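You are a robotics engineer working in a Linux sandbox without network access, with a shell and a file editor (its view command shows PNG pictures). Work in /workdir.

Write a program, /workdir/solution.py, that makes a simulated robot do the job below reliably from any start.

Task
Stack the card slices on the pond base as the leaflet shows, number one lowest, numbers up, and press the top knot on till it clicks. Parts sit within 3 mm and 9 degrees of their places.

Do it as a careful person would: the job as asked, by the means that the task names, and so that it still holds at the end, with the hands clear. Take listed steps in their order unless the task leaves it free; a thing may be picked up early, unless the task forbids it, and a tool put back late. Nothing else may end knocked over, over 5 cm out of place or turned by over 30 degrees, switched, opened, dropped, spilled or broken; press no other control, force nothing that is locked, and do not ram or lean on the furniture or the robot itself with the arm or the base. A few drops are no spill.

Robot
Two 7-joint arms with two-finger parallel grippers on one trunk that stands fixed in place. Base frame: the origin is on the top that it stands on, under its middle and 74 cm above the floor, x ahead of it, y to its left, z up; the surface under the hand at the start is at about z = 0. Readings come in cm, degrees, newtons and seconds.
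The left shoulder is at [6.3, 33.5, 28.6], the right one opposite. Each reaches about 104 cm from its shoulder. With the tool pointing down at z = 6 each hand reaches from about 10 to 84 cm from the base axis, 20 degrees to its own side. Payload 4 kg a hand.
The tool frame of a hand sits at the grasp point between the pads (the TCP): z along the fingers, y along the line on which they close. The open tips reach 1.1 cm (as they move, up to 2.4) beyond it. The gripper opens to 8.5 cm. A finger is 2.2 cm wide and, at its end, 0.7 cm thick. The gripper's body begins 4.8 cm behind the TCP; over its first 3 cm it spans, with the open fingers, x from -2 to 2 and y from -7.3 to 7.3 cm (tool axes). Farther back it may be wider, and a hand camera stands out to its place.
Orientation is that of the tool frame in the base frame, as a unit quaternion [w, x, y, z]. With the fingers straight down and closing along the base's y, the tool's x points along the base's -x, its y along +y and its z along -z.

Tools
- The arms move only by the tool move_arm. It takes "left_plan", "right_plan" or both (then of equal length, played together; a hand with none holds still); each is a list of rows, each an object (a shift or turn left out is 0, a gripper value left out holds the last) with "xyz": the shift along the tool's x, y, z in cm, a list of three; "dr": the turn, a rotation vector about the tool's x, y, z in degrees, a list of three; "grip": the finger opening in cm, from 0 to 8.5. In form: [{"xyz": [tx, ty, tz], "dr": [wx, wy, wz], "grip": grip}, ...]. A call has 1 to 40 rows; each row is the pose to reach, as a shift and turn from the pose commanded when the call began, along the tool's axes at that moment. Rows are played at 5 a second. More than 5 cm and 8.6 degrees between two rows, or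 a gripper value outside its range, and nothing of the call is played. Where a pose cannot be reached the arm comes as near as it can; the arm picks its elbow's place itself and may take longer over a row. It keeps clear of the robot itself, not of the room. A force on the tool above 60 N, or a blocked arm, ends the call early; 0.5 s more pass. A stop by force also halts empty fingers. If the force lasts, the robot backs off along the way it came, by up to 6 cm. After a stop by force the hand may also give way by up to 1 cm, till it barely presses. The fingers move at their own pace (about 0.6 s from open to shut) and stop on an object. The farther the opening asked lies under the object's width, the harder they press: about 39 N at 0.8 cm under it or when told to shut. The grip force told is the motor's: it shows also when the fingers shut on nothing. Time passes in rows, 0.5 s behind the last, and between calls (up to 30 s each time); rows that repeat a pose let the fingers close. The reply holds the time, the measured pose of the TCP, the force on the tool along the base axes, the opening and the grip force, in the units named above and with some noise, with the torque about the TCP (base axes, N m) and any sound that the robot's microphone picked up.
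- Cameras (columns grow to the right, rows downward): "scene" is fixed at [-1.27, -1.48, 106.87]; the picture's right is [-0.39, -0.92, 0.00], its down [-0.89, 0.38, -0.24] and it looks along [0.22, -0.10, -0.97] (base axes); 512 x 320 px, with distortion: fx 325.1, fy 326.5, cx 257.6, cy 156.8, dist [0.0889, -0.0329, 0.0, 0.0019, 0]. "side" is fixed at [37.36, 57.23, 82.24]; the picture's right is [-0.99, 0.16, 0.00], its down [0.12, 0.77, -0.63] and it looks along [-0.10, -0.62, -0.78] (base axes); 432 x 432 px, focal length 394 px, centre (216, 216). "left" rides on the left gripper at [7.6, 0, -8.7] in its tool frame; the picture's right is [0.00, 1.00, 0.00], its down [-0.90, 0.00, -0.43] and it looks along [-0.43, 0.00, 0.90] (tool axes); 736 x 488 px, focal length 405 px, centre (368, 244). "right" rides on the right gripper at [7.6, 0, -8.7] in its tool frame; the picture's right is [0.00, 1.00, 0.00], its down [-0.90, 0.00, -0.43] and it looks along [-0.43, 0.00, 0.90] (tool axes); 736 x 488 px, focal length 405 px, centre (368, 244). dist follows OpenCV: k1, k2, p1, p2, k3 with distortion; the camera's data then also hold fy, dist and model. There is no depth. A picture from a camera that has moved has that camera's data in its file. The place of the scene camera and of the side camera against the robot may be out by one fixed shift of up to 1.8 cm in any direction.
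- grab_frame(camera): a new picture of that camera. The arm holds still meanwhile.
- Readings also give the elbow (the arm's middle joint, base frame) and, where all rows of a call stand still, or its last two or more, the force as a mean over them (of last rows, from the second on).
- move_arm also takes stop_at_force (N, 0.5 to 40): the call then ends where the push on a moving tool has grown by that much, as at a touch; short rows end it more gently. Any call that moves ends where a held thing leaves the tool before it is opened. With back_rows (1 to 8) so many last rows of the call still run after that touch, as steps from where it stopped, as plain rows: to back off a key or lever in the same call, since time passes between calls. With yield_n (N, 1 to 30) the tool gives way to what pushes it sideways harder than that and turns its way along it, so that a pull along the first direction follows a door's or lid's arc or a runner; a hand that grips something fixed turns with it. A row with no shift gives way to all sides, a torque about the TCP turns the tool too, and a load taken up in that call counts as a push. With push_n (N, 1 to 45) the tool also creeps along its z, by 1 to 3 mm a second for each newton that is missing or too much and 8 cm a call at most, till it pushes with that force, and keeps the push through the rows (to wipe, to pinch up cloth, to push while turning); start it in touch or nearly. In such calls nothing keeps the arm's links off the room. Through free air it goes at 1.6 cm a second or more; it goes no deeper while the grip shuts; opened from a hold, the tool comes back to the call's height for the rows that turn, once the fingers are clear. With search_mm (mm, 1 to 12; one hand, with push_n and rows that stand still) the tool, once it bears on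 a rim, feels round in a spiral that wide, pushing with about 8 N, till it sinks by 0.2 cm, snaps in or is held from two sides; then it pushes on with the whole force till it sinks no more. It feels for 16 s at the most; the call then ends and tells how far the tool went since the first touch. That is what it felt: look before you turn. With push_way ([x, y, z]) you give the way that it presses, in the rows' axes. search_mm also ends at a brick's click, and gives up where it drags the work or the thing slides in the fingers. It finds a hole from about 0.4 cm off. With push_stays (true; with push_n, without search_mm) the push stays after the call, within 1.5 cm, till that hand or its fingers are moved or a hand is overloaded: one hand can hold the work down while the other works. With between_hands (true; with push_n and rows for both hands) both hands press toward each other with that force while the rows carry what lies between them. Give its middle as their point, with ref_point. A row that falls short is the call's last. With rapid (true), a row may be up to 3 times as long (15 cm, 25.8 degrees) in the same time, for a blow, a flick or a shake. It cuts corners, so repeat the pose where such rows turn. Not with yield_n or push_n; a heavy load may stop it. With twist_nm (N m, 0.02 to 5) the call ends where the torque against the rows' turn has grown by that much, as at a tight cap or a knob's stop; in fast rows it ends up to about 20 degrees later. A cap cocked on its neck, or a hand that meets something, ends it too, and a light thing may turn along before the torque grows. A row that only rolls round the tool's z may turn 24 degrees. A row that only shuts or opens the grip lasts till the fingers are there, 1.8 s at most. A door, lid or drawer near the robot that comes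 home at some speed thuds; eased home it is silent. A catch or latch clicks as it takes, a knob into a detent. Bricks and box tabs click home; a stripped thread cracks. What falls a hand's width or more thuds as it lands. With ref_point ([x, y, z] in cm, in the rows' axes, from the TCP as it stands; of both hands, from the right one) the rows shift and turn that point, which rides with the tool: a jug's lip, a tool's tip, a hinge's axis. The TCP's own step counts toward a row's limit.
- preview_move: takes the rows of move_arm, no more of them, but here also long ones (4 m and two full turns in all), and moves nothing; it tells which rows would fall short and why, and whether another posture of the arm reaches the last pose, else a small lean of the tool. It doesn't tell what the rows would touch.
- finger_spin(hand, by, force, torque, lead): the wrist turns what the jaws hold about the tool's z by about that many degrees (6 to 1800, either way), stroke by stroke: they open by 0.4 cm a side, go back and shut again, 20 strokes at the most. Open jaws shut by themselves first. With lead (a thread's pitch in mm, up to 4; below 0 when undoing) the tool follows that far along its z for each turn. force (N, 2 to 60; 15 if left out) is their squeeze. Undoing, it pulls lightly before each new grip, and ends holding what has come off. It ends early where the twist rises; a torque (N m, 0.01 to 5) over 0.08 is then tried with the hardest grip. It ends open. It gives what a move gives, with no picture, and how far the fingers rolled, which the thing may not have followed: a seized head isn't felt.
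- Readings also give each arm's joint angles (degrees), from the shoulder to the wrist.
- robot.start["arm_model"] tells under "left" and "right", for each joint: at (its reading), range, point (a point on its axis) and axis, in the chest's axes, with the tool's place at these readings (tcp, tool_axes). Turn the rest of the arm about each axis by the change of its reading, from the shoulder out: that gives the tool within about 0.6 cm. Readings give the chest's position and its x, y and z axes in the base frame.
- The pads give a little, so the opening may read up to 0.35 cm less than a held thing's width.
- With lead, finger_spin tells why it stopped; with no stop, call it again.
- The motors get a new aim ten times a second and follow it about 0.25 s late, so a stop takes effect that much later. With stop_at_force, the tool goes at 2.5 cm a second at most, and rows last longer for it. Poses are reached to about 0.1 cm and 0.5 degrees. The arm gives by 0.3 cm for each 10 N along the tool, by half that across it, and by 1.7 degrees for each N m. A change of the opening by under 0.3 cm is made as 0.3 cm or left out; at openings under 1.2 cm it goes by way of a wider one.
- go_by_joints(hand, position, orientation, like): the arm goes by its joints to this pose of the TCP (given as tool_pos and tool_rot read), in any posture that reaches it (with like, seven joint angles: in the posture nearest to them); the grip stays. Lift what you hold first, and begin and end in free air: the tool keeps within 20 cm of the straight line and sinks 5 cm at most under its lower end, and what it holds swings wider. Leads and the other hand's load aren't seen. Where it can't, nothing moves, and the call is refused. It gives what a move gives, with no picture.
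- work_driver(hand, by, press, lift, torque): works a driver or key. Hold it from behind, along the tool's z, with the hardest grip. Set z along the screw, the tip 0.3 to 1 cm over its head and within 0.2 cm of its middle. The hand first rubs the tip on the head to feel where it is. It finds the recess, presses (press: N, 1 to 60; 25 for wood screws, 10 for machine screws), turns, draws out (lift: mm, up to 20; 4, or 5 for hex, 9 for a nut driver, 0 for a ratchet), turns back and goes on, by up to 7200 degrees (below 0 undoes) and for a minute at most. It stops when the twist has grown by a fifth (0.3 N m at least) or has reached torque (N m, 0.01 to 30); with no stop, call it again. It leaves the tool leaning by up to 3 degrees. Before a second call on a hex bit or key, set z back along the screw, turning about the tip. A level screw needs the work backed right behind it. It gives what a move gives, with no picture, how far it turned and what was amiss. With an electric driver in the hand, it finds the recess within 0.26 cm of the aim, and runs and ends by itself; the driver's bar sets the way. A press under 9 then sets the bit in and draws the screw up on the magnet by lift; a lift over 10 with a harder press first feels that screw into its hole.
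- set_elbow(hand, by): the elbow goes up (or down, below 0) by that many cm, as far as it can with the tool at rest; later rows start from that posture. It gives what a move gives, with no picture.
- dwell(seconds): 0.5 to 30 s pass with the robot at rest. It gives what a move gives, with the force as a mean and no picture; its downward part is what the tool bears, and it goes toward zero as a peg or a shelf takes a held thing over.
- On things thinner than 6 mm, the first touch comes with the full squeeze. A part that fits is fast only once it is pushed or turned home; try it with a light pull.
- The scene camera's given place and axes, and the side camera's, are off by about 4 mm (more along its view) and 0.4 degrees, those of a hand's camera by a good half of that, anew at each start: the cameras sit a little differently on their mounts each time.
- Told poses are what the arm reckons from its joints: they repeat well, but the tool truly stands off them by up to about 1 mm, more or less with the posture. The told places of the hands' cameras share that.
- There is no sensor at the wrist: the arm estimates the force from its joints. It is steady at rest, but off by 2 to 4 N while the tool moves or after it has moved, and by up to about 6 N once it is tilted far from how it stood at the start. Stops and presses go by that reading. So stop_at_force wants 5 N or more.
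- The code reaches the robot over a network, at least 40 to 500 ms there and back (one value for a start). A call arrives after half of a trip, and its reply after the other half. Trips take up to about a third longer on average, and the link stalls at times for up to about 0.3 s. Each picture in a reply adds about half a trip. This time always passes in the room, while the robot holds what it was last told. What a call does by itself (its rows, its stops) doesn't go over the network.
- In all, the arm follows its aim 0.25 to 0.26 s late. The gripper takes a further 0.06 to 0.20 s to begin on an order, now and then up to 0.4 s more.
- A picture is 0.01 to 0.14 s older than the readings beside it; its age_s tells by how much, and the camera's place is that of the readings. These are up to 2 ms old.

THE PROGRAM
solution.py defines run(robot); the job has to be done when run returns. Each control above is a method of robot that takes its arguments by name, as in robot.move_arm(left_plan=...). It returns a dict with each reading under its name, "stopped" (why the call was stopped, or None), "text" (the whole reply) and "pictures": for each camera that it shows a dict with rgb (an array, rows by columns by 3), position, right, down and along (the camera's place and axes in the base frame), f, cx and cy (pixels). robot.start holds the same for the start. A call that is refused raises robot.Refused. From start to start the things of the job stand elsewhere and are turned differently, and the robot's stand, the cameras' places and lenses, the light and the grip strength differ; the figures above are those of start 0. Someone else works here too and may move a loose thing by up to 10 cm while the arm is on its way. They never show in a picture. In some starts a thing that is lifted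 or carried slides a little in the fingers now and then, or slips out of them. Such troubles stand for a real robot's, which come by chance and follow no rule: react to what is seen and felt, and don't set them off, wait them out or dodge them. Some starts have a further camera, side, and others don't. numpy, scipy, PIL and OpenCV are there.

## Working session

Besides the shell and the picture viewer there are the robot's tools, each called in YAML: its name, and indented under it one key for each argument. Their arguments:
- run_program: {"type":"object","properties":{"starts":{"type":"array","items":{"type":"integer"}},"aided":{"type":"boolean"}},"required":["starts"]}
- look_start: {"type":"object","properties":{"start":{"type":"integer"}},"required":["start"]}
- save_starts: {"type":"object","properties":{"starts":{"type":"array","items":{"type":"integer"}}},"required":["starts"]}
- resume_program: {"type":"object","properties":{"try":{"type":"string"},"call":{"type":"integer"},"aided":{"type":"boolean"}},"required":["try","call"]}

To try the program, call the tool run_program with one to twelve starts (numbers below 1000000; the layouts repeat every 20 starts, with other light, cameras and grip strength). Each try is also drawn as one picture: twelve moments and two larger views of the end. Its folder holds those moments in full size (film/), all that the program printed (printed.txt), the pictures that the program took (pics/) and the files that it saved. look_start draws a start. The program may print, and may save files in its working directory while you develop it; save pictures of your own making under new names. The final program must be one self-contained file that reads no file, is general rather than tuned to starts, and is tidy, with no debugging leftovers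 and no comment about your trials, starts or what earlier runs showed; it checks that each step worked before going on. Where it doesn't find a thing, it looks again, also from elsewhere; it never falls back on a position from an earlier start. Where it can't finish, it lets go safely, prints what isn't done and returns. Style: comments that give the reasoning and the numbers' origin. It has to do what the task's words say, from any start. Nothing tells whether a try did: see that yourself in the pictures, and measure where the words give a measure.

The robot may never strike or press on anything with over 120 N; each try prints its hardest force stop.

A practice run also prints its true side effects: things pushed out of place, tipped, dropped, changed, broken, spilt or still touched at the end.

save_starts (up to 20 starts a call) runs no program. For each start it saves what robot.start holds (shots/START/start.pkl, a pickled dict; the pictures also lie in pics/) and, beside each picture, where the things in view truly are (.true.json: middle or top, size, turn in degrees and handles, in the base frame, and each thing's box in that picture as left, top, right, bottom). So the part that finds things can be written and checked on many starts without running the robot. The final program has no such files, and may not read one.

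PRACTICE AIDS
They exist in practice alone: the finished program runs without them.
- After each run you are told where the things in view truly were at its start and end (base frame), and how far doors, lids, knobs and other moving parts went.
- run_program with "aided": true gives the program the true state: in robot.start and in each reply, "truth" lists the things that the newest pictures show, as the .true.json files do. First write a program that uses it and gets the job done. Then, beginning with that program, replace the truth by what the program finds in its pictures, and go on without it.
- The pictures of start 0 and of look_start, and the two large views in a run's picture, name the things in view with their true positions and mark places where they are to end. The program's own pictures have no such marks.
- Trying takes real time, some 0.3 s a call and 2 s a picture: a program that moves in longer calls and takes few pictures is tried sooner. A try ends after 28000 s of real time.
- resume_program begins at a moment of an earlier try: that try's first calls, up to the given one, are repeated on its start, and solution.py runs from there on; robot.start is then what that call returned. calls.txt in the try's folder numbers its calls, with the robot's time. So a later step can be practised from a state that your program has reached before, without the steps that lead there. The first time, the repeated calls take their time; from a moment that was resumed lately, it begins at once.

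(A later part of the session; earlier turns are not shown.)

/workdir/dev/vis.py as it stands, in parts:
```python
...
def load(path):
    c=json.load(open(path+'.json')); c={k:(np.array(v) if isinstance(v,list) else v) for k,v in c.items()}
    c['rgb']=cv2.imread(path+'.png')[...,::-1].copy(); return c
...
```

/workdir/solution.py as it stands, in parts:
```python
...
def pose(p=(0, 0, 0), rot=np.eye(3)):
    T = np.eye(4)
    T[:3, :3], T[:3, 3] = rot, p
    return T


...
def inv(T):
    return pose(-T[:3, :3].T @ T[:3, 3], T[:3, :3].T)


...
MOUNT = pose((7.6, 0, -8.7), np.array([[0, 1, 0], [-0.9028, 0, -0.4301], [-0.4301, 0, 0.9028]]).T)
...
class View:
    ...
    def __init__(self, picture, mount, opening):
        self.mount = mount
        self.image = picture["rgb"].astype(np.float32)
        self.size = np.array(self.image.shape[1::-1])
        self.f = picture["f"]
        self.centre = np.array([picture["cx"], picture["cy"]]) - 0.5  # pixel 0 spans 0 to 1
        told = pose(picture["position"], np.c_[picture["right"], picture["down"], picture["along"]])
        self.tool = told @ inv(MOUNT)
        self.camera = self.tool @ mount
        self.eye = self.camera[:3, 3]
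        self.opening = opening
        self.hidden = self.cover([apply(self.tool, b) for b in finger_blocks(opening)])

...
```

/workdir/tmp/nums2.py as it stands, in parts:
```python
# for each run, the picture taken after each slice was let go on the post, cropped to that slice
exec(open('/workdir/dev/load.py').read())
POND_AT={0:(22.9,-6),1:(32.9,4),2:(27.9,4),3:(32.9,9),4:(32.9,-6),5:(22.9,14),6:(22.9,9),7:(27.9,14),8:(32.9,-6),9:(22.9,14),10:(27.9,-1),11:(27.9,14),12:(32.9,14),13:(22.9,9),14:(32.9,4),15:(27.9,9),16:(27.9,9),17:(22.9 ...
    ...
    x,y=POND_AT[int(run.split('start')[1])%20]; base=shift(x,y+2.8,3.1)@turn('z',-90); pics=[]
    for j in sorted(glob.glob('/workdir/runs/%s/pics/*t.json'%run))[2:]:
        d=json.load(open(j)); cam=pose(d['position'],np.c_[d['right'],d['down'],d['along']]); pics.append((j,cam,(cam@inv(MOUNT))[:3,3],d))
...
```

View /workdir/runs/022_start85/film.png

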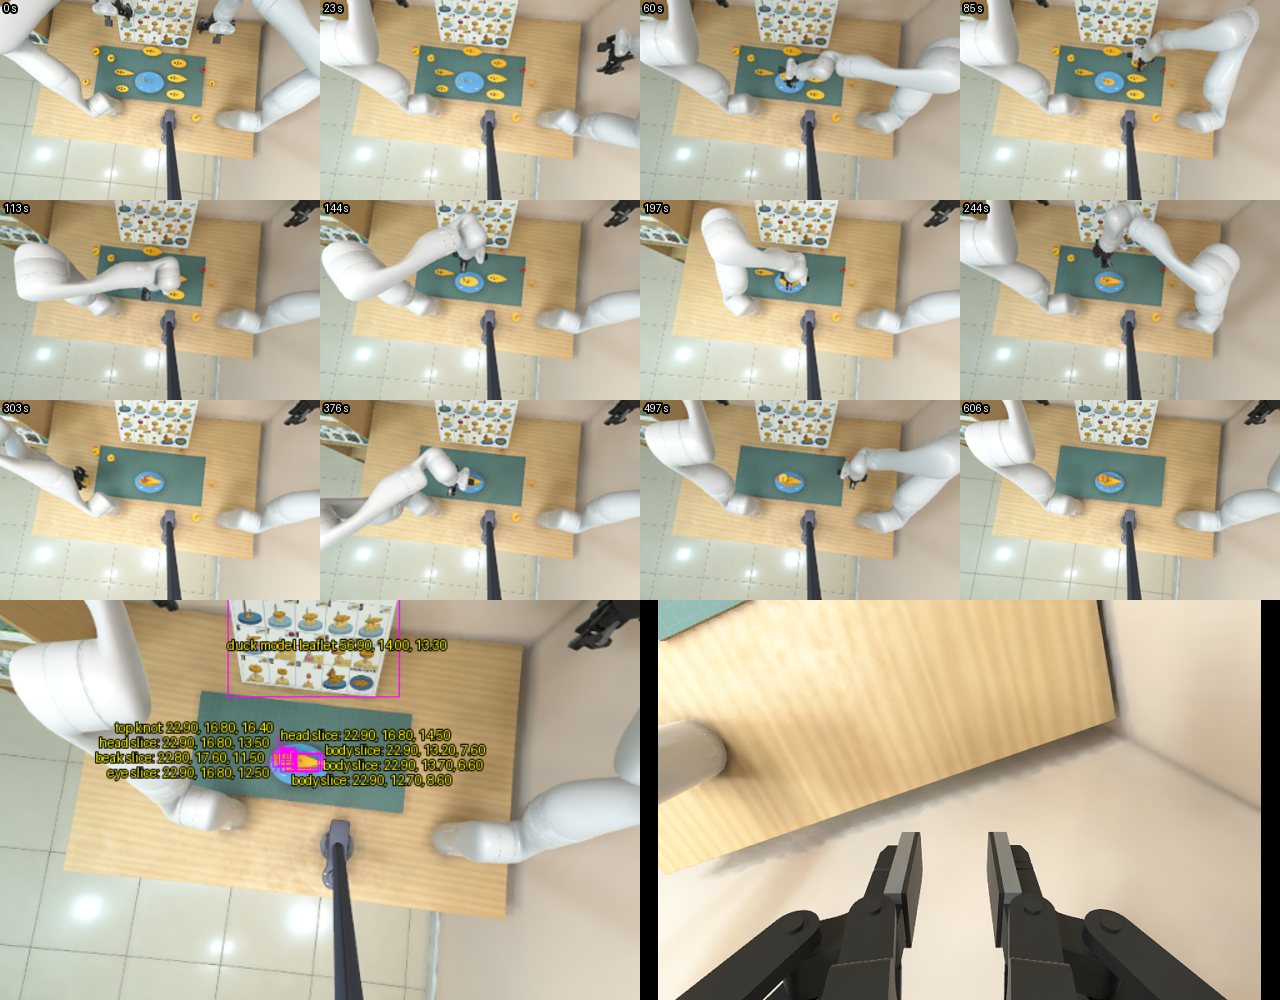

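View /workdir/runs/022_start89/film.png

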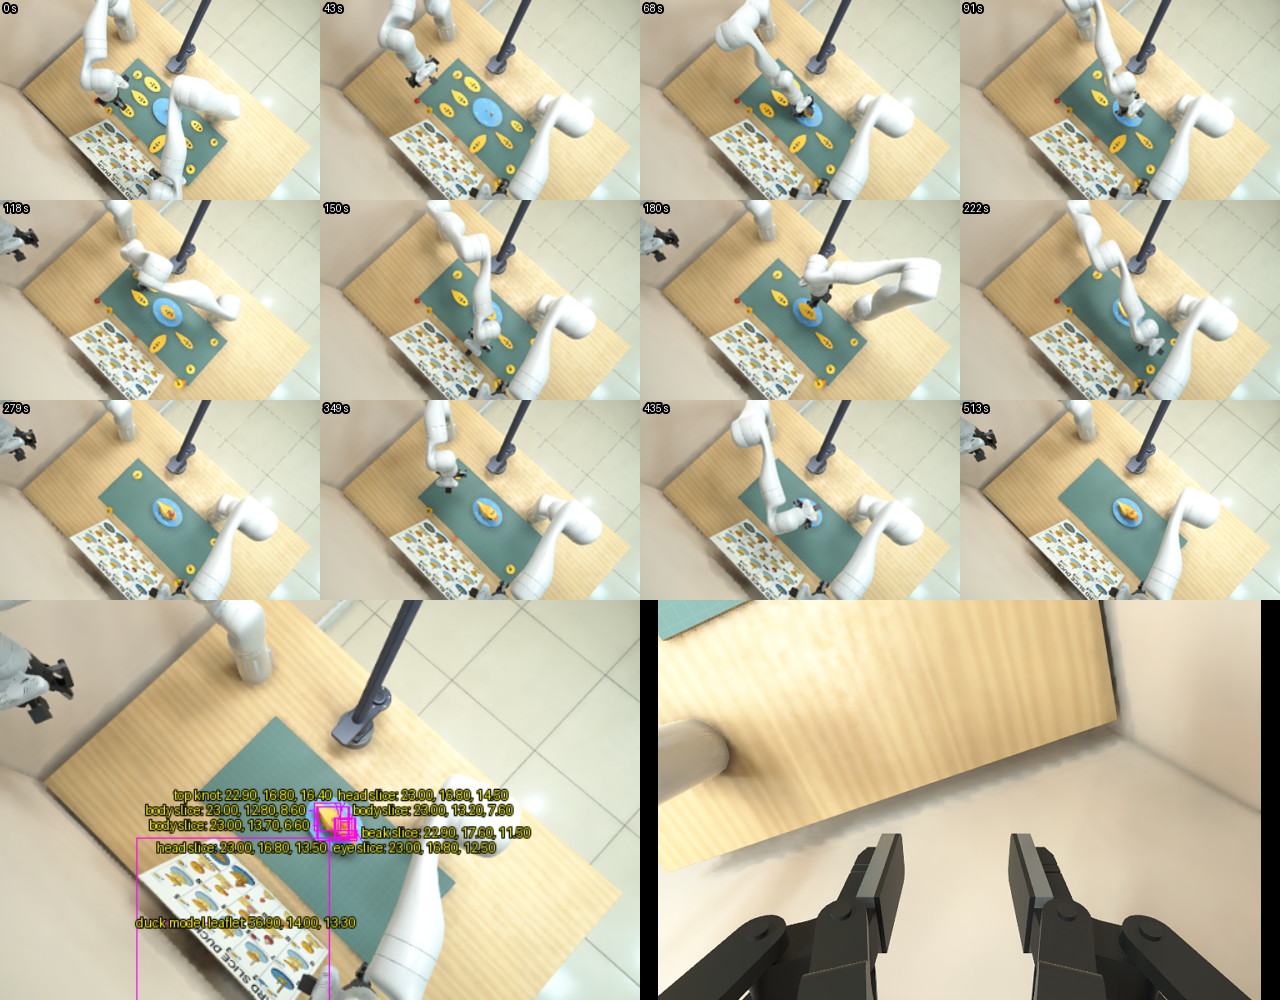

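View /workdir/tmp/m.png

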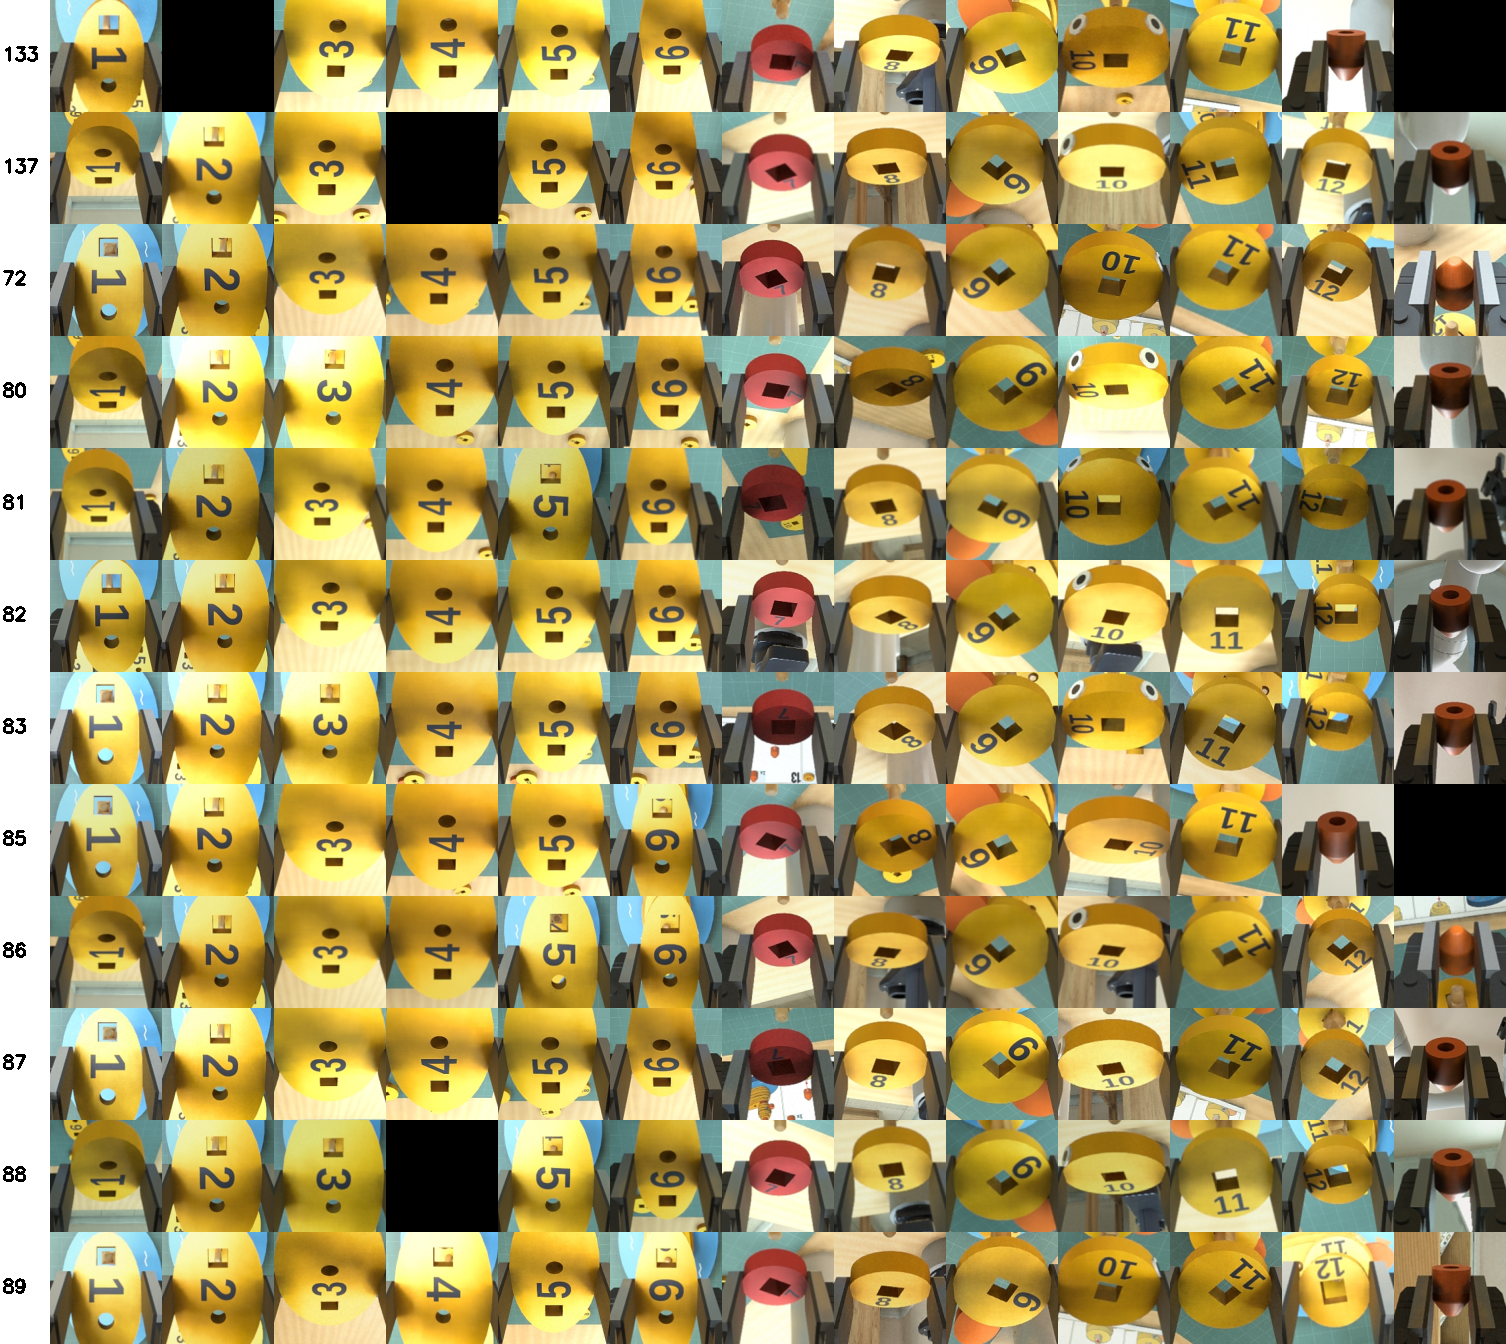

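```bash
cd /workdir && cat > tmp/near.py <<'E'
# all hand pictures taken near the post, in order
exec(open('/workdir/dev/load.py').read())
POND_AT={5:(22.9,14),8:(32.9,-6),13:(22.9,9),17:(22.9,9)}
rows=[]
for run,lo,hi in [('022_start133',.08,.25),('022_start133',.80,1),('022_start137',.2,.4),('022_start85',.82,1),('022_start88',.2,.42)]:
    x,y=POND_AT[int(run.split('start')[1])%20]; L=[]
    for j in sorted(glob.glob('/workdir/runs/%s/pics/*t.json'%run))[2:]:
        d=json.load(open(j)); cam=pose(d['position'],np.c_[d['right'],d['down'],d['along']]); t=(cam@inv(MOUNT))[:3,3]
        if np.linalg.norm(t[:2]-[x,y+2.8])<5.5: L.append(j)
    L=L[int(lo*len(L)):int(hi*len(L))+1][:9]
    T=[]
    for j in L:
        im=cv2.resize(cv2.imread(j[:-4]+'png')[60:420,188:548],(180,180),interpolation=cv2.INTER_AREA)
        cv2.putText(im,run[9:]+' '+j.split('/')[-1][:3],(2,14),0,.5,(0,0,255),1); T.append(im)
    rows.append(np.hstack(T+[np.zeros((180,180,3),np.uint8)]*(9-len(T))))
cv2.imwrite('/workdir/tmp/m2.png',np.vstack(rows))
E
python3 tmp/near.py; cmp solution.py runs/022_start85/solution.py && echo "solution.py is the tried file"; grep -il click runs/022_*/calls.txt | wc -l; head -c 600 runs/022_start85/calls.txt; cat runs/022_start85/printed.txt
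```

```text
solution.py is the tried file
0
1 0.9 s move_arm
2 1.9 s move_arm
3 7.1 s go_by_joints
4 8.4 s move_arm
5 12.6 s move_arm
6 14.6 s move_arm
7 14.9 s grab_frame
8 18.0 s move_arm
9 18.2 s grab_frame
10 21.3 s move_arm
11 23.3 s move_arm
12 23.6 s grab_frame
13 26.7 s move_arm
14 26.9 s grab_frame
15 37.8 s preview_move
16 38.1 s preview_move
17 40.5 s move_arm
18 40.8 s grab_frame
19 41.2 s preview_move
20 42.7 s move_arm
21 43.0 s grab_frame
22 45.6 s move_arm
23 45.9 s grab_frame
24 47.9 s move_arm
25 48.2 s grab_frame
26 51.8 s move_arm
27 52.0 s grab_frame
28 53.6 s move_arm
29 55.3 s move_arm
30 55.5 s grab_frame
31 58.2Done: all twelve slices are stacked and the top knot has clicked.
```

View /workdir/tmp/m2.png

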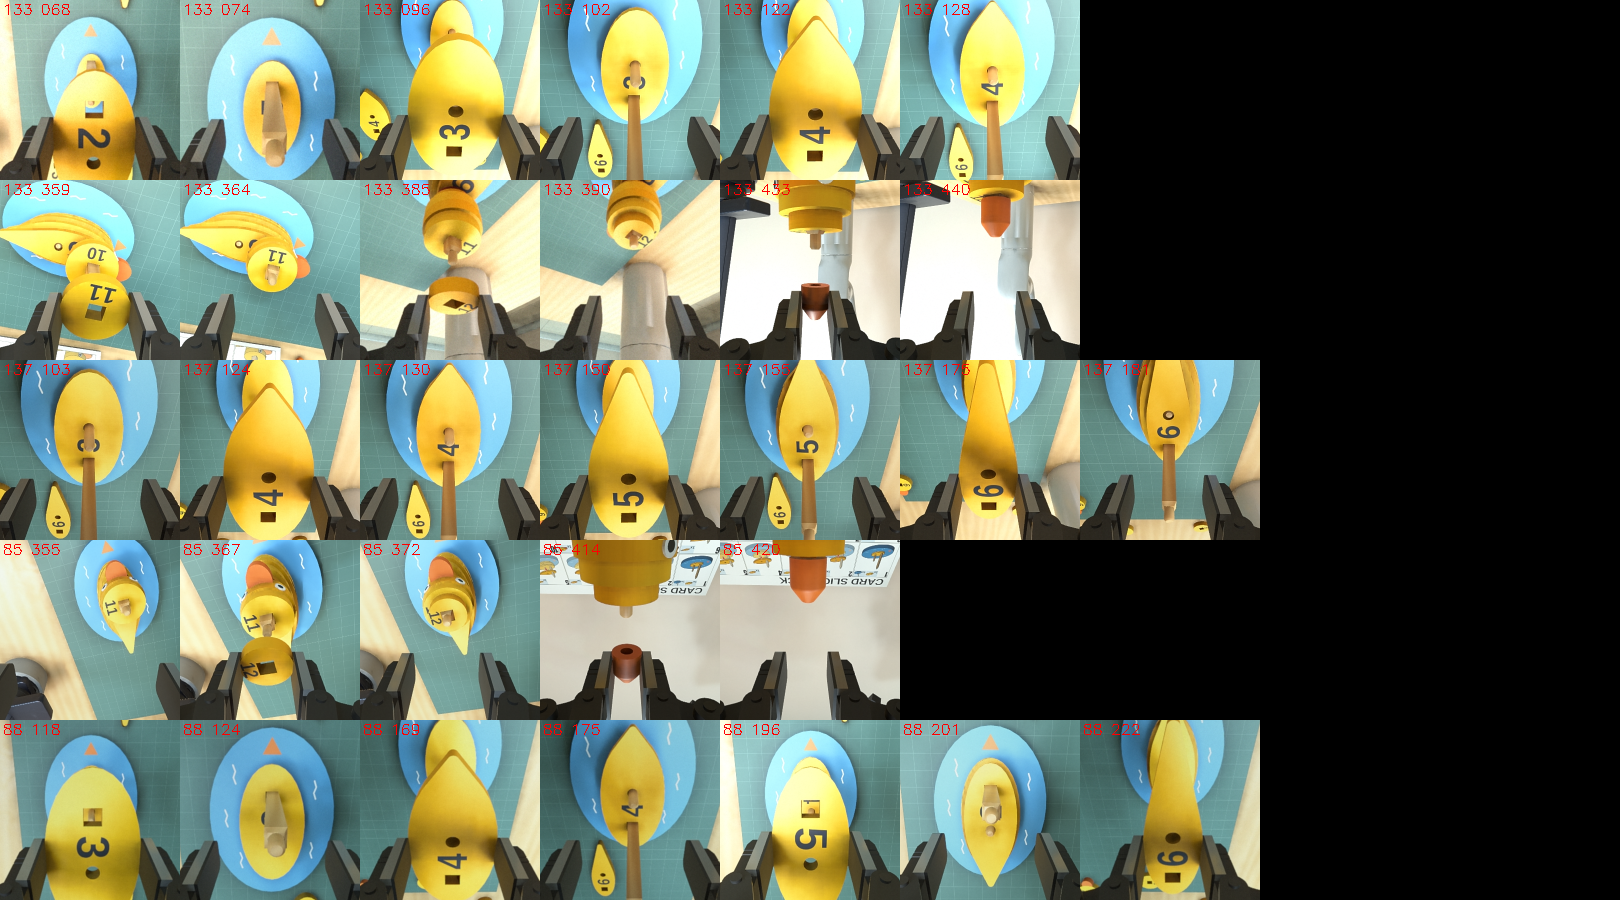

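```bash
cd /workdir && grep -n -i -B3 -A3 "click" solution.py | sed -n 1,120p; python3 -m py_compile solution.py && echo ok; cat runs/022_*/printed.txt | sed 's/Done:/\nDone:/' | sed -E 's/slice [0-9]+:/slice:/' | sort | uniq -c
```

```text
1:"""Stack the card slices on the pond base, number one lowest and numbers up, and click the top knot on.
2-
3-Both hand cameras look over the table, and the known shapes of the kit are fitted to the edges in
4-their pictures. For each part a grasp is chosen that has room both where the part lies and on the
--
1680-        self.sighted = None   # the arm and the hand's pose for which the post's place was last measured
1681-        self.tried = []       # the picks so far for the part that is next, each (arm, pose)
1682-        self.misses = 0       # failed tries to put on the part that is held
1683:        self.clicked = False
1684-
1685-    def use(self, arm):
1686-        self.arm = arm.other
--
1771-        T = find_on_post([view.without([apply(world.base, s) for s in post_solids()]) for view in views], number, world)
1772-        if T is None:
1773-            return False
1774:        seated = T[2, 3] - seat[2, 3] < 0.3 and (self.clicked if number == KNOT else gap(seat, T)[1] < 6)
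1775-        if seated:
1776-            world.stack = number
1777-        else:
--
2003-        return left < 0.6
2004-
2005-    def press(self, place):
2006:        """Push the knot down till it clicks. If it lands beside the peg, the hand feels round for it."""
2007-        arm = self.arm
2008-        arm.sounds = ""
2009-        arm.feel(place, 0.2)
--
2013-                    search = {"search_mm": 4} if (arm.real - place)[2, 3] > 0.6 else {}
2014-                    arm.play([arm.at] * 8, push_n=force, push_way=arm.downwards(), **search)
2015-        finally:
2016:            self.clicked = "snap" in arm.sounds
2017:        if self.clicked:  # the base stands loose, and may have followed the hand as it felt round
2018-            self.world.base = shift(*(arm.real - place)[:2, 3]) @ self.world.base
2019:        return self.clicked
2020-
2021-    def put_on(self, number):
2022-        arm = self.arm
--
2081-        job.survey()
2082-        for number in PARTS:
2083-            job.add(number)
2084:        print("Done: all twelve slices are stacked and the top knot has clicked.")
2085-    except (GiveUp, Setback) as trouble:
2086-        print(f"Stopped, since {trouble}. Not put on: {', '.join(map(name_of, PARTS[job.world.stack:]))}.")
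2087-    finally:
ok
     12 
     12 Done: all twelve slices are stacked and the top knot has clicked.
      4 slice: it caught on the post; trying again
      1 slice: it is not made out between the fingers; trying again
      4 slice: it slipped out of the fingers; trying again
      1 the top knot: it is not made out between the fingers; trying again
      1 the top knot: the post is not seen where it was; trying again
```

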